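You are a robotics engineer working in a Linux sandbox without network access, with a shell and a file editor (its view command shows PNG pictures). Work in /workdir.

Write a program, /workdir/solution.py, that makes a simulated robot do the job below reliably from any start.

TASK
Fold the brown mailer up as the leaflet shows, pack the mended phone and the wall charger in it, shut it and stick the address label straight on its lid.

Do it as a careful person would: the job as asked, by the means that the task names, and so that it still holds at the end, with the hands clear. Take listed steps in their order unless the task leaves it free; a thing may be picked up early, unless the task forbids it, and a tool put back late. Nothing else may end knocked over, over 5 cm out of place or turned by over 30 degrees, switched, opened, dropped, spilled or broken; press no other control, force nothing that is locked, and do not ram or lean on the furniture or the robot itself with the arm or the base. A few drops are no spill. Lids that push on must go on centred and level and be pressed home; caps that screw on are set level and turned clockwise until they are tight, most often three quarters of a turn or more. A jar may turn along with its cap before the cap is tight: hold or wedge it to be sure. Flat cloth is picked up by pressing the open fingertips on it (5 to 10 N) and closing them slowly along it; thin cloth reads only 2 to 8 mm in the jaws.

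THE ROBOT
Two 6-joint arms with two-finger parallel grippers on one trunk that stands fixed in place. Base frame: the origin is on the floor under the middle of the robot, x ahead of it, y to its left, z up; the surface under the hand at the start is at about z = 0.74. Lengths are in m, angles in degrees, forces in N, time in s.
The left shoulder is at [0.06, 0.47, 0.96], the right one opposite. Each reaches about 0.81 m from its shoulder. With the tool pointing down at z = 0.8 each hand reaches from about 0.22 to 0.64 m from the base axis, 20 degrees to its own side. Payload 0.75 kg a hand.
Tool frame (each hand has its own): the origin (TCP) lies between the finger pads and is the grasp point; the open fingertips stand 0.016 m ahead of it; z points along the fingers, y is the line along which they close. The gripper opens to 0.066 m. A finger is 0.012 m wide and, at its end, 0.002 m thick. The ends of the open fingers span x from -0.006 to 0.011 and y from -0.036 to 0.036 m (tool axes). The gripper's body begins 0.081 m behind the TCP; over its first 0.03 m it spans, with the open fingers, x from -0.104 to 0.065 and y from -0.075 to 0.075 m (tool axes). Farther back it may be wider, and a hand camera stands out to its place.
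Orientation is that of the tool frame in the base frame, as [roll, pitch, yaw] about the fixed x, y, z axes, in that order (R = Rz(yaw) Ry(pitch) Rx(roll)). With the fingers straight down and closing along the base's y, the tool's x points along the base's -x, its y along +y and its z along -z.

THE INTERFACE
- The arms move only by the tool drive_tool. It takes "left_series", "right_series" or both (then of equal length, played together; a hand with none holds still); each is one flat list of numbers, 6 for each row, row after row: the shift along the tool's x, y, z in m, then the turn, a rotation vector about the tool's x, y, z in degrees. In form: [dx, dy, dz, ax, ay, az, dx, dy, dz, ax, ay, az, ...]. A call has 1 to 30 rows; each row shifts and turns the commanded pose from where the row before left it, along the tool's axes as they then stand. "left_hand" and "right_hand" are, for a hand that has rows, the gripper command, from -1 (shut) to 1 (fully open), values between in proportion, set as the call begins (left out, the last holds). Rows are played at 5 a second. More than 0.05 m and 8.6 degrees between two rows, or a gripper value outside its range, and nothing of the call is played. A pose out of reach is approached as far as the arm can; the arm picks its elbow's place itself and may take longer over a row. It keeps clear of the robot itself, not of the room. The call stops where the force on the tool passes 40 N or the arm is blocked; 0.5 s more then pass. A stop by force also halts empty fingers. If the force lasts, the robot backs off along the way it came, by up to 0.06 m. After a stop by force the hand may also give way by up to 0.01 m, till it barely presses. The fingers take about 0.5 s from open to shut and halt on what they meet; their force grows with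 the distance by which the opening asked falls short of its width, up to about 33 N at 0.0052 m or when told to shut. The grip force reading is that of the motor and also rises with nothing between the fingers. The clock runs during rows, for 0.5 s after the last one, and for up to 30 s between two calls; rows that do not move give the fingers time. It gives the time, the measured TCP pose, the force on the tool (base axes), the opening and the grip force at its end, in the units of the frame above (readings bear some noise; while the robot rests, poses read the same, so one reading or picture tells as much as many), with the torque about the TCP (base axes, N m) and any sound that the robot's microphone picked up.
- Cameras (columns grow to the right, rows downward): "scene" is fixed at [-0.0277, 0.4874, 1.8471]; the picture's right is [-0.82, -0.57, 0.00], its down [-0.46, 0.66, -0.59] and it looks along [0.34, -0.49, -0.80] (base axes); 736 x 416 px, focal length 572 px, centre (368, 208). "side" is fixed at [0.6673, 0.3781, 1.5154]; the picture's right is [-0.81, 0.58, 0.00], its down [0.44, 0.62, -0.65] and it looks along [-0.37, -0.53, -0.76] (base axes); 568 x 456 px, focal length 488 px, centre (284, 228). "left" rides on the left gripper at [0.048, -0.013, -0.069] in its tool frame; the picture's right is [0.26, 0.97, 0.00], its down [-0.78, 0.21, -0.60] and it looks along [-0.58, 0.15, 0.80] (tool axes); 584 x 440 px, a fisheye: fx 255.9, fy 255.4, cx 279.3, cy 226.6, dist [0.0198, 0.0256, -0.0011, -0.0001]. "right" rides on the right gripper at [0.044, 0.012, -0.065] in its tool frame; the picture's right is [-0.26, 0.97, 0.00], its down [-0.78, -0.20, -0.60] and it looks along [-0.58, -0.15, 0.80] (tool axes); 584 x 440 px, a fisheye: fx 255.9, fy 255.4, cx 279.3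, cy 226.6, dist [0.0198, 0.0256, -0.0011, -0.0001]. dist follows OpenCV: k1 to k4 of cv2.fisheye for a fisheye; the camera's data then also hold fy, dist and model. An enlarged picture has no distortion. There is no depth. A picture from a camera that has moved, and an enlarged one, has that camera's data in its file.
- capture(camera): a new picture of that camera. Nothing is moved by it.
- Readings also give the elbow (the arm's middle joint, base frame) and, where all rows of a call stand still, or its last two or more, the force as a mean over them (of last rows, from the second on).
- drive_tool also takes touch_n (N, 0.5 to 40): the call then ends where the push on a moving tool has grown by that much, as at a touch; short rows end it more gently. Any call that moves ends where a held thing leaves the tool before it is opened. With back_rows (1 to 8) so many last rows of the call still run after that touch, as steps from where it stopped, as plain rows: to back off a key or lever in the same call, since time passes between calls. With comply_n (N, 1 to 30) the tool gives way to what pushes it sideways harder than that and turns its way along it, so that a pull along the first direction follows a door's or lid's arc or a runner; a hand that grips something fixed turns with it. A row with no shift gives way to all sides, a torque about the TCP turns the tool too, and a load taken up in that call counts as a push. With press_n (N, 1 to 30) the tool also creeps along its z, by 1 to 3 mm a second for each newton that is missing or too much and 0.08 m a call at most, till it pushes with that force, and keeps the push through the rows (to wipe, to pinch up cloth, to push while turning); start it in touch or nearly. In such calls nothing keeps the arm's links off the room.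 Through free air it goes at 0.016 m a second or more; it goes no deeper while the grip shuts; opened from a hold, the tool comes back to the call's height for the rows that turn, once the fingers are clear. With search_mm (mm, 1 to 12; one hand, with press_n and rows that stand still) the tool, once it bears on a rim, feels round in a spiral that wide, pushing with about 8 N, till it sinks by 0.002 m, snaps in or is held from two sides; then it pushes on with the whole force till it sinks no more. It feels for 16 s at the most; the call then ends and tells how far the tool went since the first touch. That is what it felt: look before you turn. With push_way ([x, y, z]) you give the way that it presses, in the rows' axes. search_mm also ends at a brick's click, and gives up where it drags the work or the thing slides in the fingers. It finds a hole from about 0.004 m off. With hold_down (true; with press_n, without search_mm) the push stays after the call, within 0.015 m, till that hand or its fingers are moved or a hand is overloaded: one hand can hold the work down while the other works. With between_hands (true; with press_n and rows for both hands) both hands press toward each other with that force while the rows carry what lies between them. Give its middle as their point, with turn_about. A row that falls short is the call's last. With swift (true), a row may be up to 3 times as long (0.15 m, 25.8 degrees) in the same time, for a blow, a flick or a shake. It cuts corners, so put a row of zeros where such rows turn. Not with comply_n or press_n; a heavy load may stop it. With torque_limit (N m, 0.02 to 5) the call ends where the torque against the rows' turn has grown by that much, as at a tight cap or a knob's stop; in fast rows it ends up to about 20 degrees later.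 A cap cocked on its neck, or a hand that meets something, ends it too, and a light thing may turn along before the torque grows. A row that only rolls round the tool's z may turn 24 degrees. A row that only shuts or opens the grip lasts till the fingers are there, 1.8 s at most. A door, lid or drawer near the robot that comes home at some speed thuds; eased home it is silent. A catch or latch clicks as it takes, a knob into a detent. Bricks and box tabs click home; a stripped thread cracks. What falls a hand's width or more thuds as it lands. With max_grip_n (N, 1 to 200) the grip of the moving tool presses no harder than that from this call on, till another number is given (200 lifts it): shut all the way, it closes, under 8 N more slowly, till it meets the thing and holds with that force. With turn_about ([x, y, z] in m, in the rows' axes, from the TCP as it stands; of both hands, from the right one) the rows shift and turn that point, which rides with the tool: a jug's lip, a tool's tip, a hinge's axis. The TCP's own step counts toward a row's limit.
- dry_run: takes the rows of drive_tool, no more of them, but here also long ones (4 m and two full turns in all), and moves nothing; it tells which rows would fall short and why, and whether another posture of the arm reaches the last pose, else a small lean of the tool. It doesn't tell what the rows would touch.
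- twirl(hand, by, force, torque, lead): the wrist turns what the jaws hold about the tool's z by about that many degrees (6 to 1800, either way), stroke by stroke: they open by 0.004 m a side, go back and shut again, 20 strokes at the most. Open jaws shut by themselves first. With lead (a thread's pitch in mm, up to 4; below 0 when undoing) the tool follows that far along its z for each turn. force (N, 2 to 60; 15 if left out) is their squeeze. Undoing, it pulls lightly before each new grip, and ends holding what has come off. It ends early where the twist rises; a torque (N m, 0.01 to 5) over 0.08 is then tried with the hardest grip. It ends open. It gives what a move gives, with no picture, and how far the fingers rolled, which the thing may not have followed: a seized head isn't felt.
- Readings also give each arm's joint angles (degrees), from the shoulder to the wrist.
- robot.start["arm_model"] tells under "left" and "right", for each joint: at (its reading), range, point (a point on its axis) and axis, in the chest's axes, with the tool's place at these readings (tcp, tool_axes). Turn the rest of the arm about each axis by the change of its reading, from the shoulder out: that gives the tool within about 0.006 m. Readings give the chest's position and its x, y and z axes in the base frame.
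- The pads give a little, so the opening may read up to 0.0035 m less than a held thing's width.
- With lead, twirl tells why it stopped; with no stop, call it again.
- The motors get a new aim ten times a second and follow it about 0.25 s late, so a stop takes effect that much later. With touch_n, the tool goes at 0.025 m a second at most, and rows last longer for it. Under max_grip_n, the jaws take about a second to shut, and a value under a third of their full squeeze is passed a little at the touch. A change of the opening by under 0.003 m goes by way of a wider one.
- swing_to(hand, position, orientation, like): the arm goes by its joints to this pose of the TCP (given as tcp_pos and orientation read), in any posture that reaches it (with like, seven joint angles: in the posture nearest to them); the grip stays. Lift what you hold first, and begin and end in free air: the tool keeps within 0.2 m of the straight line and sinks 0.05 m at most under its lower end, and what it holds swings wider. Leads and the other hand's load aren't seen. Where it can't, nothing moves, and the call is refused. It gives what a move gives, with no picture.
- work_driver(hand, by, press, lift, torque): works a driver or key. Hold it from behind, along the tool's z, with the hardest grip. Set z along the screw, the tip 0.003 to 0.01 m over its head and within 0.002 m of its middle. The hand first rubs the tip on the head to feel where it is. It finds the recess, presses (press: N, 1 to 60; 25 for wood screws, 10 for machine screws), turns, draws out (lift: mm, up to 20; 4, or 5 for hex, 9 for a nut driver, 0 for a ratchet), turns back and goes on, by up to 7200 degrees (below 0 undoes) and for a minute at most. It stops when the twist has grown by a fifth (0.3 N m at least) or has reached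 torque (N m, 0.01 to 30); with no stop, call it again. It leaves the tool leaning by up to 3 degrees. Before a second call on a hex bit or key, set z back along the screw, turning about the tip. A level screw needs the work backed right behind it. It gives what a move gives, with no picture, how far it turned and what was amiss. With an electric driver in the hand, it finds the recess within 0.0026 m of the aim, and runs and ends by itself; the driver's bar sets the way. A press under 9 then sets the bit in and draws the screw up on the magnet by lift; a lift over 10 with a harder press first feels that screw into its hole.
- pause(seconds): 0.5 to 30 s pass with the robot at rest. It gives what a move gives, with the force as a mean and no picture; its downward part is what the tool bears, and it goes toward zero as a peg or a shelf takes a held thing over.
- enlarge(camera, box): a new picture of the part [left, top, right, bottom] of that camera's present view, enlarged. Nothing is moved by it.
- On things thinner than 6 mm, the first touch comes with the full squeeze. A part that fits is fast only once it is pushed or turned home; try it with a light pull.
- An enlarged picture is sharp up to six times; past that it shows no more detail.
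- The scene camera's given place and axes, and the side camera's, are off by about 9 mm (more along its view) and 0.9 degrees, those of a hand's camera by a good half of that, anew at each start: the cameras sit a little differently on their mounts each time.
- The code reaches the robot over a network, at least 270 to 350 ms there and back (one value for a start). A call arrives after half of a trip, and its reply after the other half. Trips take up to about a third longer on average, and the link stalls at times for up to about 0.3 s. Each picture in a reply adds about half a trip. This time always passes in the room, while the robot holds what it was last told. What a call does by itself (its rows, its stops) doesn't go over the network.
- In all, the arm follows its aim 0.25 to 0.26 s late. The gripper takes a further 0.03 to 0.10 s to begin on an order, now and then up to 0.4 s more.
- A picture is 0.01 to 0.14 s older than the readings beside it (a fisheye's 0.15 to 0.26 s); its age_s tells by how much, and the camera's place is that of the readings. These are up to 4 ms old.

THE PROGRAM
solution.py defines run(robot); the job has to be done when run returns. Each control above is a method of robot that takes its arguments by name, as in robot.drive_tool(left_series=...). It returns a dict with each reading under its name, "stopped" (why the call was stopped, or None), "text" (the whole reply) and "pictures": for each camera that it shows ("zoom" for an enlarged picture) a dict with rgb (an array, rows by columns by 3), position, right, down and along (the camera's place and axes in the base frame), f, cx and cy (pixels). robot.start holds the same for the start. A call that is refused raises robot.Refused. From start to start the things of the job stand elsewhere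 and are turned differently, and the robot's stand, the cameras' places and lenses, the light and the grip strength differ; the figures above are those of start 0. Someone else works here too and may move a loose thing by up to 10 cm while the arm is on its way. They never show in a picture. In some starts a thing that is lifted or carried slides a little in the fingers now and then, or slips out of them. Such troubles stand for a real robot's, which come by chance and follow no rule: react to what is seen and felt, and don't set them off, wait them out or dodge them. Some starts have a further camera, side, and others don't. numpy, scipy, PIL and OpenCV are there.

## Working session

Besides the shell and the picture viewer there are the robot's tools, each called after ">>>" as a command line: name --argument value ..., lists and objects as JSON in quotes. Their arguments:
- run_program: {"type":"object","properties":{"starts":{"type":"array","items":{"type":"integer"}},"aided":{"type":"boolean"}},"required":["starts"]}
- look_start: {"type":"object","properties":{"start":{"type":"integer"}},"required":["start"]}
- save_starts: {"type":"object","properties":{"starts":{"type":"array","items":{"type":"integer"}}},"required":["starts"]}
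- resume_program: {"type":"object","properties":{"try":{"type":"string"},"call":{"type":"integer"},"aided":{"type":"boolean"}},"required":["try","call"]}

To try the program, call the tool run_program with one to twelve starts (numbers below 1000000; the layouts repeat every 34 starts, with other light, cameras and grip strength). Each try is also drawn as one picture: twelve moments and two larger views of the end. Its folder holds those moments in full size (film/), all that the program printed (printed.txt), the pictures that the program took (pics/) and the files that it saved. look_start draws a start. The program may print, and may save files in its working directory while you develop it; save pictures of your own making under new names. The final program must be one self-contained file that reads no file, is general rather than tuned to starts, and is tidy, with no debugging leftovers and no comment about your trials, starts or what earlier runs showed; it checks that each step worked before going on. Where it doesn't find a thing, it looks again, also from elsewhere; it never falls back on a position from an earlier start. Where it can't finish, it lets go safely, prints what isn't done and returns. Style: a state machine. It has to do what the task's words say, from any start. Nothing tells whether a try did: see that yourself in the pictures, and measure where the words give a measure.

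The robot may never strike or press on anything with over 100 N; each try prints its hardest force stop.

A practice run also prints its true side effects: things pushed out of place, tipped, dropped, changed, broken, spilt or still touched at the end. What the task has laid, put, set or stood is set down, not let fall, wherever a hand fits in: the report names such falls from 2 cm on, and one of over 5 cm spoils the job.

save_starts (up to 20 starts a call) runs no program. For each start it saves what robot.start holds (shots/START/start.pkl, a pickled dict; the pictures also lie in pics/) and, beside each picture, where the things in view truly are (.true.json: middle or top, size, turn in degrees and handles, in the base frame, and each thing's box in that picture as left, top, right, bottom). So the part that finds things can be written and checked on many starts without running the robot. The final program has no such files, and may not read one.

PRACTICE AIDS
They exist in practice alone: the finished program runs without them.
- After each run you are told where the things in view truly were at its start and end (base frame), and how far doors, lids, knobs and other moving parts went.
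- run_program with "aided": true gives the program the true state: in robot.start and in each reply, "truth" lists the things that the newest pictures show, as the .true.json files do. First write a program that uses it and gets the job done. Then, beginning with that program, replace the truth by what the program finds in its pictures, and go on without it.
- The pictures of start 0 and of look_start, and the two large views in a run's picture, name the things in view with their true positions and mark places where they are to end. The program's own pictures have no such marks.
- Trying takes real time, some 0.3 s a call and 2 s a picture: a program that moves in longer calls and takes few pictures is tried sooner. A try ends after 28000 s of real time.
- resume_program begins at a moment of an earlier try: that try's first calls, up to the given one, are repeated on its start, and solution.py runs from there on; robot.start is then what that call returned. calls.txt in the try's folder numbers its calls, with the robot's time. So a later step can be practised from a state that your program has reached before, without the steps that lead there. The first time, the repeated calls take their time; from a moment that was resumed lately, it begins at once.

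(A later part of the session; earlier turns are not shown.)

```bash
cd /workdir; ls; wc -l src/*; cat mk.sh final.sh; cat exp/back1.py; tail -60 runs/088_start2/out.txt
```

```text
__pycache__
cal12.pkl
exp
final.sh
mk.sh
old
pics
runs
shots
solution.py
src
src_ctx10
src_ctx11
src_ctx12
src_ctx13
src_ctx14
src_ctx15
src_ctx6
src_ctx7
src_ctx8
src_ctx9
start0
tools
view
   134 src/base.py
   110 src/bench.py
   135 src/card.py
    68 src/dev5.py
   217 src/eyes.py
    17 src/eyes5.py
     6 src/head.py
   634 src/job.py
   282 src/motion.py
   355 src/plan.py
   177 src/poses.py
    89 src/room.py
    23 src/run5.py
    44 src/shape.py
   188 src/sight.py
    74 src/things.py
   162 src/track.py
    22 src/truth5.py
  2737 total
# sh mk.sh truth|eyes STOP [RUN CALL [START]]
cd /workdir
python3 - "$2" "$3" "$4" "$5" <<'P' > /tmp/resume.py
import sys,glob,pickle
print('STOP=%r; START=%r'%(sys.argv[1],sys.argv[4]))
if sys.argv[2]:
    n=int(sys.argv[3]); snaps,keep=pickle.load(open(glob.glob('runs/'+sys.argv[2]+'*')[0]+'/snaps.pkl','rb')); print('RESUME=',(n,snaps[n],keep))
else: print('RESUME=None')
P
cd src; cat base.py motion.py shape.py card.py room.py eyes.py $(ls track.py things.py 2>/dev/null) poses.py bench.py sight.py plan.py job.py ${EXP:+../$EXP} /tmp/resume.py dev5.py ${1}5.py run5.py > ../solution.py; cd ..; python3 -m py_compile solution.py
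# tidy single file from the sources
cd /workdir/src; cat head.py base.py motion.py shape.py card.py room.py eyes.py track.py things.py poses.py bench.py sight.py plan.py job.py | grep -v '#dev$' > ../solution.py; cd ..; python3 -m py_compile solution.py

def crease_back(self):
    r = self.robot
    wall = lambda s: (s, on_card(s, 20, 95, (28, 8)), 0)
    needs = lambda s: [wall(OTHER[s])] + [(s, tipping(holding(s, 90, 15), a), 0.036) for a in (0, 40, 76)]
    side = self.make_room({s: needs(s) for s in BOTH})
    other = OTHER[side]
    def tell(tag):
        for c in self.cameras: r.capture(camera=c)
        A = r.ang(r.n - 3); F = [x[3] for x in r.log if 'left_force' in x[3]][-1]
        self.st(tag)
        print('     ', ' '.join(f'{abbr(k)}={A[k]:.0f}' for k in sorted(A) if k.split()[-1] not in ('top', 'inner', 'wing', 'tuck')), 'F', self.box[:3, :3].T @ F[side + '_force'], self.box[:3, :3].T @ F[other + '_force'])
    tell('before')
    self.hold(side, 15)
    self.make_room({side: needs(side)})
    grasp = self.grasp(side)[1]
    self.press(14, wall(other))
    tell('0')
    for a in (6, 12, 20, 28, 36, 44):
        self.work(side, [tipping(grasp, a)], (0, 0, 0), step=0.016)
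        tell(str(a))
        if np.linalg.norm(self.error(side)) > 0.016 and a > 20:
            for c in self.fixed: self.close_up(c, card_points(self.box, self.folds))
            break
    raise SystemExit
Job.crease_back = crease_back
== #0 t0 survey
cal 11 ['scene', 'side'] [ 4.3 -2.8 -0.2]
  #56 find2 phone [ 395.6 -325.5  -85. ] c0.65 err(2,0,-8,-0.1)
  #56 find3 charger [ 511.  -329.3  -76.8] c0.69 err(10,0,-9,-0.3)
  #56 find4 label [500.8 180.5 -58.7] c0.55 err(-1,1,0,-0.4)
== #56 t93 clear_table
  #59 find5 phone [ 397.  -324.4  -85.7] c0.80 err(3,-1,-8,0.5)
aside phone [   0.4   -0.4 -180. ] 0.08015403462485479 0.006651949962719732
  #63 find6 phone [ 396.6 -325.4  -85.7] c0.86 err(2,-1,-8,0.5)
== #77 t152 clear_table
== #77 t152 crease_front
  #81 look7 b0.98 front>-0/0.9
room right [ 312.5 -120.   -65. ] 12
drag 1 [('l', array([-105.,   80.]), 0), ('r', array([ 58., 160.]), 0)] 16
  #102 look10 b0.98 mv(-8,4,-6)
room right [ 312.5 -120.   -65. ] 12
drag 1 [('l', array([-105.,   80.]), 0), ('r', array([115.,  20.]), 0)] 16
 #162 landed r 99,-83,1 e(1,-0,1) g61.3/0 
 #164 squeezed r 98,-82,0 e(0,0,0) g51.7/26 
 #165 turned r 98,-82,4 e(-0,-3,-1) g51.7/25 front=10
 #166 turned r 98,-79,13 e(-0,-3,-0) g51.2/25 front=27 Rfear=-2
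 #167 turned r 98,-73,20 e(0,-2,0) g51.1/25 front=44
 #168 turned r 98,-70,24 e(0,-2,1) g51.2/25 front=54 Rfear=-5
 #169 turned r 98,-78,12 e(0,-1,0) g51.5/25 Lfear=6 front=25 Rfear=-2
 #172 rocked r 152,-81,22 e(10,0,0) g58.4/0 Lfear=3 front=21 Rfear=1
  #178 look19 b0.96 front>22/0.9
  #186 look20 b0.97 front>22/0.9
== #186 t287 stand_front
room right [ 325. -120.  -45.] 16
drag 1 [('l', array([-105.,   80.]), 0), ('r', array([115.,  20.]), 0)] 16
  #205 look23 b0.97 mv(0,5,-2)
 #234 push r 26,-112,9 e(1,4,1) g0.0/24 box(-0,2,1) 
 #235 push r 27,-102,24 e(2,4,1) g0.0/24 box(-0,3,2) front=39
 #236 push r 28,-87,38 e(3,4,2) g0.0/24 box(0,4,2) Lfear=-8 front=58
 #237 push r 27,-60,47 e(2,3,1) g0.0/24 box(0,4,2) Lfear=0 front=86
 #241 front l -55,29,2 e(-1,-1,-0) g0.0/26 r 25,-14,25 e(0,-1,2) g0.0/24 box(0,4,2) Lfear=-28 front=148 Rfear=-28
  #251 look28 b0.98 mv(0,4,2) front>82/0.9 Rfear>-11
== #251 t370 stand_front
== #251 t370 crease_back
room right None 16
 #255 before l -117,191,201 e(-1,1,1) g0.0/26 r 182,-137,201 e(1,-1,0) g0.0/24 Lfear=-11 front=81 Rfear=-11
      back=0 front=81 Lbear=0 lid=-0 Rfear=-11 Router=0 F [ 0.8  1.1 -4. ] [ 8.1  0.8 -1. ]
room right None 16
  #260 look29 b0.96 BAD{'Lfear': (0, -11)}
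  #266 look30 b0.97 mv(0,-6,-0) BAD{'Lfear': (0, -11)}
room right None 16
 #273 0 l -20,94,3 e(-0,-1,0) g0.0/26 r 15,-51,31 e(-0,1,-1) g1.7/33 front=89
      back=-0 front=89 Lbear=0 Lfear=-11 Louter=0 lid=0 Rbear=0 Rfear=-11 Router=0 F [-0.1  0.2  3.9] [ 5.5 -1.6 12.1]
 #278 6 l -20,94,3 e(-0,-1,0) g0.0/26 r 15,-51,41 e(-0,0,-1) g1.7/34 box(-0,-0,0,t6) front=84 back=5
      back=5 front=84 Lbear=0 Lfear=-11 Louter=0 lid=0 Rbear=0 Rfear=-11 Router=0 F [ 0.9 -1.2 -6.7] [ 5.6 -0.9 12.7]
 #283 12 l -20,94,3 e(-0,-1,0) g0.0/26 r 15,-49,51 e(-0,-0,-2) g1.7/33 box(-1,0,0,t10) front=80 back=8
      back=8 front=80 Lbear=0 Lfear=-11 Louter=0 lid=2 Rbear=0 Rfear=-11 Router=0 F [ 0.2 -0.9 -7. ] [ 3.2 -0.4 14.6]
 #288 20 l -20,95,4 e(-0,-0,1) g0.0/26 r 15,-47,64 e(-0,-2,-3) g1.7/33 box(-1,0,-0,t15) front=75 back=10 lid=5
      back=10 front=75 Lbear=0 Lfear=-11 Louter=-2 lid=5 Rbear=0 Rfear=-11 Router=0 F [ 0.1 -0.6 -7.6] [ 2.4 -1.  14. ]
 #293 28 l -20,95,4 e(-0,-0,2) g0.0/25 r 14,-44,72 e(-1,-5,-8) g1.7/33 box(-0,0,-0,t19) Louter=-8 front=73 lid=8
      back=10 front=73 Lbear=0 Lfear=-11 Louter=-8 lid=8 Rbear=0 Rfear=-11 Router=0 F [  0.6  -1.5 -12.5] [ 1.1  0.  16.4]
 #298 36 l -20,95,6 e(-0,-0,3) g0.0/25 r 13,-43,79 e(-2,-11,-13) g1.8/33 box(-1,1,-0,t20) Louter=-13 back=7 lid=13
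      back=7 front=73 Lbear=0 Lfear=-11 Louter=-13 lid=13 Rbear=0 Rfear=-11 Router=0 F [ -0.4  -7.3 -17.5] [-2.4  0.7 19.8]
```

```bash
cd /workdir; cat src/job.py
```

```text
# ---------------------------------------------------------------- the job

ROLLING = ((82, 82, 12, 45, 1), (73, 72, 5, 45, 2), (69, 62, 0, 45, 4), (69, 59, 0, 45, 4.5), (48, 60, 0, 49, 1.5),
           (47, 50, 0, 48, 1), (52, 38, 0, 42, 1), (58, 26, 0, 34, 1), (59, 11, 0, 32, 0))   # u, z, lean, opening, force
TILTING = ((-35, 16, 0), (-20, 16, 3), (-5, 16, 15), (8, 17, 28), (16, 20, 36), (24, 23, 36))
TUCKING = ((28, 68, 26, 38), (35, 82, 33, 36), (42, 96, 40, 35), (49, 108, 46, 34), (57, 116, 50, 34), (66, 114, 51, 32),
           (74, 108, 49, 24), (80, 102, 47, 15))


class Job(Planner):
    """The states. Each looks, does what is left of its step, checks it and names the next state."""

    def __init__(self, robot):
        super().__init__(robot)
        self.pressed, self.packed, self.failures = set(), [], Counter()
        self.label_grip, self.label_home, self.labelled = None, None, False

    def survey(self):
        """Find the blank, look at it from all round to learn the true places of hands and cameras, and map the table."""
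        for side, arm in self.arm.items():
            self.swing(side, arm.q)
        score, box = find_blank([self.capture(name) for name in self.cameras])
        if score > 0.35:
            self.box = box
        pictures = self.tour()
        self.keep('tour', pictures)  #dev
        score, self.box = find_blank(pictures)
        if score < 0.3 or self.calibrate(pictures) < 5:
            raise Trouble('the flat mailer is not found')
        pictures = [p for p in pictures if p.name in SIDES or p.name in self.trusted]
        table, heights = relief(pictures, self.box)
        allowed = {name: table if name == 'label' else open_cells(table, heights) for name in TOPS}
        things = {name: self.search(name, pictures, allowed[name], grid((0.3, 0.4), (-0.3, 0.3, 0))) for name in TOPS}
        self.room = Room(table, heights, things)
        return 'clear_table'

    def clear_table(self):
        """Set aside goods that lie close to the blank or where the open lid will be."""
        self.clear_away(np.vstack([card_points(self.box, self.folds), grid(np.arange(0.3, 0.58, 0.012), np.arange(-0.12, 0.2, 0.012), [TABLE])]))
        return 'crease_front'

    def expect(self, least, *creases):
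        """Look at these creases; they have to be folded at least so far."""
        self.look(*creases, closely=True)
        for crease in creases:
            if self.folds[crease] < least:
                raise Trouble(f'the {crease} stands at {self.folds[crease]:.0f} degrees')

    def crease_front(self):
        """Give the front wall a first bend, so that a finger can push it up."""
        self.look('front')
        if self.folds['front'] > 16:
            return 'stand_front'
        floor = lambda s: (s, on_card(s, 62, -5, (32, 0)), 0)
        turns = ((-2, 0, 98), (56, 0, 98), (26, 22, 98), (0, 22, 98), (0, 10, 146))
        side = self.make_room({s: [floor(OTHER[s])] + [(s, across_ear(s, a, rock=rock, u=u), OPEN) for a, rock, u in turns] for s in BOTH})
        self.park(side)
        self.press(10, floor(OTHER[side]))
        for lean in (-2, -1, -3, -2):
            self.lever(side, lean)
            self.look('front', closely=True)
            if self.folds['front'] > 16:
                break
        self.park(side)
        self.lift_off(OTHER[side])
        self.park(OTHER[side])
        self.expect(16, 'front')
        return 'stand_front'

    def lever(self, side, lean):
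        """Grip a front ear by its edges, with one fingertip in the slit beside it, and turn it about the front crease."""
        arm, at = self.arm[side], lambda *args, **more: across_ear(side, *args, **more)
        self.travel(side, self.box @ at(lean, 18 + 59 * sind(self.folds['front'])), 0.062)
        self.work(side, [at(lean, 10)], step=0.006)
        self.settle(side)
        self.look(near=side)
        self.work(side, [at(lean, 4)])
        self.settle(side)
        self.work(side, [at(lean)], step=0.003)
        try:
            self.bear_down(14, side)
            self.st('landed', side)  #dev
            for squeeze in (20, 26):
                self.close(side, 0.042, squeeze, wait=6)
            self.st('squeezed', side)  #dev
            for angles, force in (((4, 10), 15), ((16, 22, 28), 15), ((34, 40, 46), 15), ((51, 56), 11), ((48, 40, 32, 26), 3)):
                if 0.0495 < arm.gap < 0.0545:
                    self.work(side, [at(a, 1, 53.5, arm.gap * 1000) for a in angles], (0, 0, -force), sliding=True)
                    self.st('turned', side)  #dev
                    lean = angles[-1]
            self.folds['front'] = 22 * (lean == 26)
        finally:
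            self.rock_out(side)

    def rock_out(self, side):
        """Open the fingers, rock the one that is wedged in the slit loose and draw it out at the slit's end."""
        arm = self.arm[side]
        T = inv(self.box) @ arm.T
        lean = np.degrees(np.arcsin(-T[1, 2]))
        v = -T[1, 3] * 1000 - arm.gap * 500 * cosd(lean)
        self.work(side, [across_ear(side, lean, 1.5, v, 58)], (0, 0, 0), 0.058, wait=1, sliding=True)
        self.work(side, [across_ear(side, lean, z, v, 58, rock) for z, rock in ((2, 8), (4, 22), (6, 0))], (0, 0, 2), sliding=True)
        self.work(side, [across_ear(side, lean, z, v, 58, rock, u) for z, rock, u in ((7, 15, 108), (8, 0, 125), (9, 10, 142))],
                  (2, 0, 1), step=0.008, sliding=True)
        self.st('rocked', side)  #dev
        self.work(side, [across_ear(side, lean, 16, v, 58, 10, 146)], (0, 0, 0), step=0.01, sliding=True)
        self.back_off(side, 0.04)

    def crease_back(self):
        """With the back wall held flat, tip the floor up by the front wall."""
        wall = lambda s: (s, on_card(s, 20, 95, (28, 8)), 0)
        needs = lambda s: [wall(OTHER[s])] + [(s, tipping(holding(s, 90, 15), a), 0.036) for a in (0, 40, 76)]
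        side = self.make_room({s: needs(s) for s in BOTH})
        other = OTHER[side]
        self.hold(side, 15)
        self.make_room({side: needs(side)})
        grasp = self.grasp(side)[1]
        self.press(14, wall(other))
        self.work(side, [tipping(grasp, a) for a in range(4, 61, 8)], (0, 0, 0), step=0.016)
        for a in (66, 71, 76, 80):
            self.work(side, [tipping(grasp, a)], step=0.016)
            if self.grasp(side)[1][1, 3] > tipping(grasp, 65)[1, 3]:
                break
        self.st('tipped')  #dev
        self.work(side, [tipping(grasp, a) for a in (62, 52, 40)], step=0.016)
        self.relax(other)
        self.go({other: self.box @ hand(other, [120, 60, 110], (28, 0)), side: self.box @ tipping(grasp, 20)}, step=0.02)
        self.work(side, [tipping(grasp, a) for a in (10, 0)], step=0.016)
        self.folds['back'] = 30
        self.park(other)
        self.expect(21, 'back')
        self.let_go()
        return 'stand_front'

    def stand_front(self):
        """Push the front wall over, with the floor held down, so far that it stays upright."""
        start = self.folds['front']
        if start < 14:
            return 'crease_front'
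        if start > 72:
            return 'stand_back' if self.folds['back'] > 20 else 'crease_back'
        floor = lambda s: (s, on_card(s, 54, 30, (28, 0)), 0)
        side = self.make_room({s: [floor(OTHER[s]), (s, before_front(s, start, 12), 0), (s, on_front(s, 155), 0)] for s in BOTH})
        other = OTHER[side]
        self.let_go()
        self.park(side)
        self.press(16, floor(other))
        self.reach(side, raised(before_front(side, start, 12), 45), 0)
        self.work(side, [before_front(side, start, 12)], step=0.015)
        self.settle(side, within=0.002)
        for a in (a for a in (start + 1, 40, 60, 90, 120, 140, 150, 155) if a > start):
            push = self.box[:3, :3] @ (np.array([0, min(2.5 / sind(a) + 1.5, 8), 0]) if a < 70 else 2.5 * np.array([0, sind(a), cosd(a)]))
            poses = [before_front(side, x) if x < 65 else on_front(side, x) for x in np.linspace(start, a, 4)[1:]]
            self.go({side: [self.box @ T for T in poses]}, step=0.012, force={side: push, other: -16 * UP - push * [0.4, 0.4, 0]})
            if a<95: self.st('push',side)  #dev
            start = a
        self.st('front')  #dev
        self.go({side: [self.box @ on_front(side, a) for a in np.linspace(155, 70, 8)]}, force={side: np.zeros(3), other: -16 * UP})
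        self.work(side, [raised(on_front(side, 70), 40)])
        self.folds['front'] = 80
        self.lift_off(other)
        self.park(other, side)
        self.expect(72, 'front')
        return 'stand_front'

    def stand_back(self):
        """Push the lid over from behind, so far that the back wall stays upright."""
        start = min(self.folds['back'], 80) - 9
        wall = lambda s: (s, on_card(s, 160, 0, (25, 0), 180), 0.06)
        side = self.make_room({s: [wall(OTHER[s]), (s, backed(behind_back(s, start), 45), 0)]
                               + [(s, behind_back(s, a), 0) for a in (start, 60, 80, 95, 110, 125, 155)] for s in BOTH})
        self.let_go()
        self.press(15, wall(OTHER[side]))
        self.travel(side, self.box @ backed(behind_back(side, start), 45), 0)
        self.work(side, [behind_back(side, start)], step=0.015)
        push = lambda a, force: force * np.array([0, -sind(a), cosd(a)])
        for a, force in ((90, 0.5), (120, 1), (142, 2)):
            self.work(side, [behind_back(side, x) for x in np.linspace(start, a, 7)], push(a, force), step=0.025, wait=1)
            start = a
        inward, force = 0, 1
        while force < 18:
            v, z = apply(inv(self.box), self.arm[side].T[:3, 3])[1:] - [0.0515, 0]
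            a, inward = np.degrees(np.arctan2(z, v)) + 10, np.clip(inward + 600 * (np.hypot(v, z) - 0.051) * (force > 1), 0, 7)
            if a > 159.5:
                break
            force += np.clip((160 - a) / 3, 1, 2)
            self.work(side, [behind_back(side, a, inward)], push(a, force), step=0.008, wait=4, sliding=True)
            if force>10: self.st(f'F{force:.0f} a{a:.0f} in{inward:.0f}', side)  #dev
        self.work(side, [behind_back(side, 146)], (0, 0, 0))
        self.work(side, [behind_back(side, a) for a in np.linspace(140, 80, 10)] + [backed(behind_back(side, 80), 80)])
        self.folds['back'] = 90
        self.lift_off(OTHER[side])
        self.park(OTHER[side], side)
        self.look('front')
        self.expect(85 - 4 * self.failures['stand_back'], 'back')
        return 'fold_ears'

    def steady(self, side, needs, *grip):
        """Have the other hand hold the mailer down where this one has room for its needs."""
        self.hold(OTHER[side], *grip)
        self.make_room({side: needs})
        self.bear_down(8, OTHER[side])
        self.follow()

    def fold_ears(self):
        """Push each ear in past square, so that it springs back to square."""
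        self.look(*(f'{side} {wall} ear' for side in SIDES for wall in WALLS))
        for side in SIDES:
            for wall, v in WALLS.items():
                ear = f'{side} {wall} ear'
                if self.folds[ear] > 72:
                    continue
                start = self.folds[ear]
                near = on_ear(side, wall, start, 14)
                self.steady(side, [(side, T, 0) for T in (backed(near, 40), near)]
                            + [(side, on_ear(side, wall, a), 0) for a in (0, 30, 60, 90, 130, 165)])
                self.travel(side, self.box @ backed(near, 40), 0)
                self.work(side, [near], step=0.015)
                self.settle(side, within=0.002)
                self.sweep(side, lambda a: on_ear(side, wall, a), lambda a: (-sind(a), -v * cosd(a), 0),
                           [start - 10] + [a for a in (-5, 20, 50, 90, 130, 165) if a > start + 8], 1.4, 4)
                self.work(side, [on_ear(side, wall, a) for a in (135, 110, 95, 85)] + [backed(on_ear(side, wall, 85), 60)], (0, 0, 0), step=0.012)
                self.folds[ear] = 82
                self.expect(72, ear)
            self.right_back(side)
        return 'fold_sides'

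    def right_back(self, side):
        """Ease the back wall upright again, if it has been drawn back."""
        if self.folds['back'] < 85 and self.holder == OTHER[side]:
            near = on_back(side, self.folds['back'], 12)
            self.steady(side, [(side, T, 0) for T in (backed(near, 70), near, on_back(side, 96))])
            self.travel(side, self.box @ backed(near, 70), 0)
            self.work(side, [near], step=0.02)
            self.work(side, [on_back(side, 99)], (0, -1, 0), step=0.005)
            self.work(side, [on_back(side, 86, 6)], (0, 0, 0), step=0.004)
            self.work(side, [backed(on_back(side, 86, 12), 70)])
            self.folds['back'] = 88
            self.look('back')

    def fold_sides(self):
        """Raise each outer wall and roll its inner wall over the ears till the tab clicks into its slot."""
        for side in BOTH:
            if self.folds[f'{side} outer'] < 80:
                self.pressed.discard(side)
                self.fold_side(side)
            if side not in self.pressed:
                self.press_rim(side)
                self.pressed.add(side)
        return 'fold_wings'

    def fold_side(self, side):
        """Roll a side in, from flat or from where it has sprung back to."""
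        outer, top, inner = (self.folds[f'{side} {part}'] for part in CHAIN)
        rolling = [(side, astride_side(side, *ROLLING[k][:4]), 0.049) for k in (0, -1)] + [(side, on_rim(side, 60), 0)]
        if top + inner > 45:
            self.steady(side, rolling + [(side, on_roof(side, outer, top, inner, 15), 0.048), (side, on_rim(side, 80, 84, outer), 0)])
            self.crease_rim(side, outer)
            self.travel(side, self.box @ on_roof(side, outer, 50, inner, 15), 0.048)
            self.settle(side, within=0.002, tries=2)
            self.work(side, [on_roof(side, a, 50, inner, -3) for a in np.linspace(outer, 86, 5)], (-0.5, 0, -0.5), step=0.008, sliding=True)
            self.st('roof', side)  #dev
            self.roll_side(side, ROLLING[4:])
        else:
            first = [under_side(side, 235), under_side(side, 182)] if outer < 22 else [on_side(side, outer, 25)]
            self.steady(side, rolling + [(side, T, 0) for T in first + [on_side(side, 50), on_side(side, 92)]])
            self.travel(side, self.box @ first[0], 0)
            self.raise_side(side)
            self.roll_side(side, ROLLING)

    def press_rim(self, side):
        """Press a rolled side's rim down, so that its tab goes home."""
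        if self.arm[side].T[2, 3] > TABLE + 0.12:
            self.steady(side, [(side, on_rim(side, 60), 0)])
        self.travel(side, self.box @ on_rim(side, 74), 0)
        self.settle(side)
        self.work(side, [on_rim(side, 68), on_rim(side, 61)], step=0.004)
        self.bear_down(9, side)
        self.st('rim', side)  #dev
        self.lift_off(side)
        self.folds.update({f'{side} {part}': 90 for part in ROLLED}, back=86)
< truncated lines 283-338 >
...  #dev
        self.work(side, [at(69, 95, 0, 30)])
        self.folds.update({f'{side} {part}': a for part, a in zip(ROLLED, (90, 78, 102, 90, 90))})
        self.expect(80, f'{side} outer')

    def fold_wings(self):
        """Push each wing of the lid in past square."""
        for side, grip in (('left', (45, 25)), ('right', (20, 12))):
            wing = f'{side} wing'
            if self.folds[wing] > 84:
                continue
            self.look('lid', wing)
            start, at = self.folds[wing], partial(on_wing, side, self.folds['lid'])
            near = at(start, 34)
            self.steady(side, [(side, T, 0) for T in (backed(near, 50), near, at(70), at(172))], *grip)
            self.travel(side, self.box @ backed(near, 50), 0)
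            self.work(side, [near], step=0.015)
            self.settle(side, within=0.002)
            self.sweep(side, at, lambda a: (-sind(a), -cosd(a), 0), [start] + [a for a in (20, 45, 70, 100, 130, 160, 172) if a > start], 1.6, 3.5)
            self.work(side, [at(a) for a in (150, 130, 110, 95, 85)] + [backed(at(85), 60)], (0, 0, 0), step=0.012)
            self.folds[wing] = 94
            self.expect(84, wing)
        return 'fold_tuck'

    def fold_tuck(self):
        """Crease the tuck flap and lean the lid back, out of the way of the packing."""
        side = 'right'
        at = lambda lid, tuck: pinching_tuck(side, self.folds['back'], lid, tuck)
        self.look('lid', 'tuck')
        start = np.array([self.folds['lid'], self.folds['tuck']])
        self.steady(side, [(side, T, OPEN) for T in (backed(at(*start), 40), at(-46, 62), at(-92, 125))], 20, 12)
        self.travel(side, self.box @ backed(at(*start), 40), OPEN)
        self.work(side, [at(*start)], step=0.015)
        self.settle(side, within=0.002)
        if self.close(side, 0, wait=4) < 0.0008:
            raise Trouble('the tuck flap is not between the fingers')
        there_and_back = [*np.linspace(start, (-92, 125), 9)[1:], (-72, 98), (-52, 72)]
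        self.work(side, [at(*folds) for folds in there_and_back], step=0.015, sliding=True)
        self.close(side, 0.04)
        self.go({side: backed(self.arm[side].goal, 50)})
        self.folds.update(lid=-48, tuck=66)
        self.park(side)
        self.look('lid', 'tuck', closely=True)
        if self.folds['lid'] > -35 or self.folds['tuck'] < 50:
            raise Trouble('the lid does not stay back')
        return 'pack'

    def pack(self):
        """Lay the phone on the floor of the box and the charger on the phone."""
        for name, floor in zip(GOODS, (CARD, CARD + SIZES['phone'][2])):
            if name in self.packed:
                continue
            self.look()
            if self.failures['pack'] and apart(self.room.things[name], self.box)[0] < 0.12 and self.lies_in_box(name, floor, PLAIN):
                continue
            self.find(name)
            grips = self.grips(name) or self.grips(name, mailer=False)
            if not grips:
                self.let_go()
                self.fetch(name)
            (lean, frame), spot = next(iter(grips.items())), pose([0, 0.003, floor])
            ways = {k: [('right', spot @ turn @ gripping(lean, z), 0.056) for z in (6, 90)] for k, turn in enumerate(HALF_TURNS)}
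            turn = self.make_room(ways, off=[frame @ gripping(lean, z) for z in (5, 50)])
            self.let_go()
            if lean not in self.grips(name):
                self.fetch(name)
            self.pick(name, lean)
            self.go({'right': raised(self.arm['right'].goal, 30)}, step=0.015)
            self.look()
            self.put(name, self.box @ spot @ HALF_TURNS[turn] @ gripping(lean, 6), 85 - floor * 1000)
            if not self.lies_in_box(name, floor, 0.6 * PLAIN):
                raise Trouble(f'the {name} is not in the box')
        self.park('right')
        return 'shut'

    def lies_in_box(self, name, floor, least):
        """Whether a thing is seen so plainly in the box, on its floor or at this height; it then counts as packed."""
        cells = apply(inv(self.box), grid(MAP_X, MAP_Y, [TABLE]))
        allowed = (np.abs(cells[:, :2]) < [0.06, 0.036]).all(1).reshape(len(MAP_X), -1)
        middle = top_points('phone', raised(self.box, 1000 * floor))
        pictures = self.pictures_past(middle)
        for again in (False, True):
            if again:
                pictures += self.peek(middle)
            T, plain = plainest(seek(pictures, name, allowed, height) for height in {CARD, floor})
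            self.found(name, pictures, T, plain, 'packed')  #dev
            if plain > least:
                self.packed.append(name)
                self.room.things.pop(name)
                return True
        return False

    def shut(self):
        """Swing the lid over and steer the tuck flap in behind the front wall, while the other hand steadies the box."""
        side, other = 'right', 'left'
        self.look('lid', 'tuck')
        lid, stages = self.folds['lid'], list(TUCKING)
        if lid < 85:
            first = behind_lid(side, lid, 16, 0, 22) if lid < 20 else astride_lid(side, lid, self.folds['tuck'], 30, 38)[0]
            poses = [backed(first, 60), first, behind_lid(side, *TILTING[-1]), astride_lid(side, *TUCKING[3])[0], on_lid(side, 91, -9)]
            self.make_room({side: [(other, steadying(other, 60), 0.06)] + [(side, T, OPEN) for T in poses]})
            self.let_go()
            self.press(8, (other, steadying(other, 61.5), 0.06))
            self.travel(side, self.box @ poses[0], OPEN)
            self.work(side, [first], step=0.015)
            self.settle(side, within=0.003)
            if lid < 20:
                self.work(side, [behind_lid(side, *p) for p in [(lid, 16, 0), *TILTING] if p[0] >= lid], (0, -0.7, 0), step=0.015)
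            else:
                stages = [(max(lid, p[0]), *p[1:]) for p in TUCKING[1:]]
            forward = 0.3
            for stage in stages + stages[-1:] * 3:
                T, gap = astride_lid(side, *stage)
                self.work(side, [T], (0, -forward, -np.interp(stage[0], [28, 66], [0.7, 2.8])), gap, step=0.01, max_grip_n=12, sliding=True, wait=1)
                lag = self.grasp(side)[1][1, 3] - T[1, 3]
                forward = np.clip(forward + 70 * (lag - 0.002) * (stage[0] > 45), 0.3, 4)
                self.st(f'lid {stage[0]} F{forward:.1f}', side)  #dev
                if stage == stages[-1] and lag < 0.005:
                    break
            if lag > 0.012:
                raise Trouble('the lid does not go down')
            self.work(side, [on_lid(side, 82)], gap=OPEN, sliding=True)
            self.work(side, [on_lid(side, 91)], (0, 0, -7), step=0.004, sliding=True, wait=1)
            self.work(side, [on_lid(side, 91, -9)], turn=4)
            self.work(side, [on_lid(side, 91, -9, 54)], gap=0.048, max_grip_n=5, wait=5, sliding=True)
            self.close(side, OPEN)
            self.lift_off(*SIDES)
            self.folds.update(lid=91, tuck=88, back=89, front=89)
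            self.park(*BOTH)
            self.expect(85, 'lid')
        return 'press_label' if self.labelled else 'take_label'

    def labelling(self, grip):
        """What the hands need at the lid, with the label in this grip."""
        return ([('right', T, 0.034) for T in (WATCHING, on_label(), dabbing(-30), dabbing(30))]
                + [('left', laying(grip, *p), 0.008) for p in ((43, 30), (25,), (8,), (8, 0, 22))])

    def take_label(self):
        """Take the label into the left hand."""
        if not self.arm['left'].load:
            self.look('lid')
            if self.folds['lid'] < 80:
                return 'shut'
            self.peel_label()
        self.park('left')
        frame = top_of('label', self.room.things['label'])
        pictures = self.pictures_of(apply(frame, BORDERS['label'][0]))
        self.found('label', pictures, *fit_face(pictures, 'label', frame), 'feeder')  #dev
        if fit_face(pictures, 'label', frame)[1] > max(PLAIN, self.label_in_hand(pictures)[1]):
            self.close('left', 0.024)
            raise Trouble('the label has stayed on its feeder')
        self.room.things.pop('label')
        return 'lay_label'

    def peel_label(self):
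        """Pinch the label's free end and draw it up off its feeder."""
        frame = top_of('label', self.find('label'))
        taking = lambda grip: [('left', pinching_label(*grip, back, up), 0.024) for back, up in ((0, 0), (26, 0), (20, 60))]
        margins = {grip: self.hand_margin([frame], taking(grip), but=['label'])[0] for grip in LABEL_GRIPS}
        least = min(0.004, max(margins.values()))
        grip = self.label_grip = self.make_room({grip: self.labelling(grip) for grip, margin in margins.items() if margin >= least})
        at = lambda back, up=0: frame @ pinching_label(*grip, back, up)
        self.travel('left', at(32, 35), 0.024)
        self.settle('left', within=0.002)
        before, frame = frame, top_of('label', self.find('label'))
        if np.divide(apart(before, frame), (0.015, 10)).max() > 1:
            raise Trouble('the label has been moved')
        self.go({'left': at(24)})
        self.settle('left')
        self.go({'left': at(0)}, step=0.008)
        self.settle('left')
        self.close('left', 0, wait=4)
        self.st('pinched', 'left')  #dev
        self.label_home, self.arm['left'].load = frame, (label_in_fingers(grip), np.array([*TOPS['label'], 0.002]))
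        self.go({'left': [at(2, 8), at(6, 25)]}, step=0.005, sliding=True)
        self.go({'left': at(20, 70)}, step=0.01, sliding=True)

    def label_in_hand(self, pictures):
        """How far the label lies, along its face, from where the fingers should hold it; and its contrast."""
        due = self.arm['left'].T @ label_in_fingers(self.label_grip)
        T, plain = fit_face(pictures, 'label', due, np.vstack([SLIDES, DROOP]))
        self.found('label', pictures, T, plain, 'inhand', due)  #dev
        x, y, yaw = where(inv(due) @ T)
        return pose([x, y, 0], rot([0, 0, np.radians(yaw)])), plain

    def lay_label(self):
        """Lay the label on the lid from its far end on, and press that end down before letting go."""
        grip = self.label_grip
        if self.labelled:
            return 'press_label'
        self.look()
        self.make_room({grip: self.labelling(grip)})
        self.travel('right', self.box @ WATCHING, 0)
        self.reach('left', laying(grip, 43, 30), 0)
        self.work('left', [laying(grip, 43, 10)], step=0.01, sliding=True)
        self.settle('left')
        off, plain = self.label_in_hand(self.pictures_of(apply(self.box @ LABEL_SPOT, BORDERS['label'][0])))
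        if plain < 0.6 * PLAIN:
            raise Trouble('the label is not seen in the fingers')
        askew = np.divide(apart(off, np.eye(4)), (0.004, 3)).max() > 1
        fix = label_in_fingers(grip) @ inv(label_in_fingers(grip) @ off) if askew else np.eye(4)
        at = lambda *args: laying(grip, *args) @ fix
        self.work('left', [at(43, 8)], step=0.005, turn=3, sliding=True)
        self.settle('left')
        self.st('over')  #dev
        self.labelled, self.arm['left'].load = True, None
        self.work('left', [at(a) for a in (43, 35, 27, 20, 14)] + [at(8, 0, -1)], step=0.005, sliding=True)
        self.work('right', [on_label(z=19), on_label(z=5)])
        self.work('right', [on_label(z=-1)], step=0.003)
        self.bear_down(5, 'right')
        self.close('left', 0.008)
        self.work('left', [at(8, 0, 20)], step=0.004, sliding=True)
        self.work('left', [at(8, 50, 30)], sliding=True)
        self.park('left')
        self.lift_off('right')
        return 'press_label'

    def press_label(self):
        """Press the label on all over, from its far end to its near end, and see that all is as it should be."""
        self.reach('right', dabbing(30, 20), 0.034)
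        for v, gap in ((30, 0.034), (10, 0.034), (-10, 0.034), (-30, 0.034), (-30, 0), (-5, 0)):
            self.work('right', [dabbing(v, 10)], (0, 0, 0), gap)
            self.work('right', [dabbing(v, 3), dabbing(v, -1)], step=0.004)
            self.bear_down(5, 'right')
            self.work('right', [dabbing(v, 10)], (0, 0, 0), step=0.006)
        self.park(*BOTH)
        self.look('lid', closely=True)
        if self.folds['lid'] < 80:
            return 'shut'
        due = self.box @ LABEL_SPOT
        pictures = self.pictures_of(apply(due, BORDERS['label'][0]))
        T, plain = fit_face(pictures, 'label', due)
        self.found('label', pictures, T, plain, 'stuck', due)  #dev
        if plain < PLAIN:
            raise Trouble('the label is not seen on the lid')
        if apart(T, due)[1] > 6:
            print(f'The label sits {apart(T, due)[1]:.0f} degrees askew.')
        return 'done'

    def recover(self):
        """Put back what the right hand carries, get both hands clear of the work and see how it stands."""
        self.holder = None
        self.relax(*SIDES)
        self.put_back()
        for side, arm in self.arm.items():
            if arm.squeeze > 3 and not arm.load:
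                self.close(side, min(OPEN, arm.gap + (0.02 if arm.gap > 0.0008 else 0.008)))
            if arm.T[2, 3] < TABLE + 0.14:
                self.back_off(side)
        if self.room:
            with suppress(Trouble):
                self.look(*CREASES)
        self.park(*SIDES)
        if self.room:
            self.look(*CREASES)

    def give_up(self):
        """Get clear of the work, and lay the label back on its feeder if it is in the hand."""
        self.recover()
        if self.arm['left'].load:
            at = lambda back, up: self.label_home @ pinching_label(*self.label_grip, back, up)
            self.travel('left', at(20, 70))
            self.go({'left': [at(6, 25), at(0, 2)]}, step=0.008, sliding=True)
            self.close('left', 0.024)
            self.go({'left': [at(24, 2), at(32, 35)]}, step=0.008)
            self.park('left')


def run(robot):
    job, state = Job(robot), 'survey'
    faults = (Trouble, robot.Refused, ValueError, LookupError)

    def attempt(action):
        for _ in range(3):
            try:
                return action()
            except faults as trouble:
                print(f'getting clear: {trouble}')

    for _ in range(70):
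        try:
            state, job.spoilt = getattr(job, state)(), []
        except Again:
            job.failures[state] += 0.5
        except faults as trouble:
            print(f'{state}: {trouble}')
            job.failures[state] += 0.4 if isinstance(trouble, Slipped) else 1
            job.spoilt.append(where(job.box))
            attempt(job.recover)
        if state == 'done':
            return print('The job is done.')
        if job.failures[state] > 6 - 2.5 * (STOP != "done"):  #dev
            return  #dev
        if job.failures[state] > 6:
            break
    attempt(job.give_up)
    print(f'The job is not done: it stops at the step {state}.')
```

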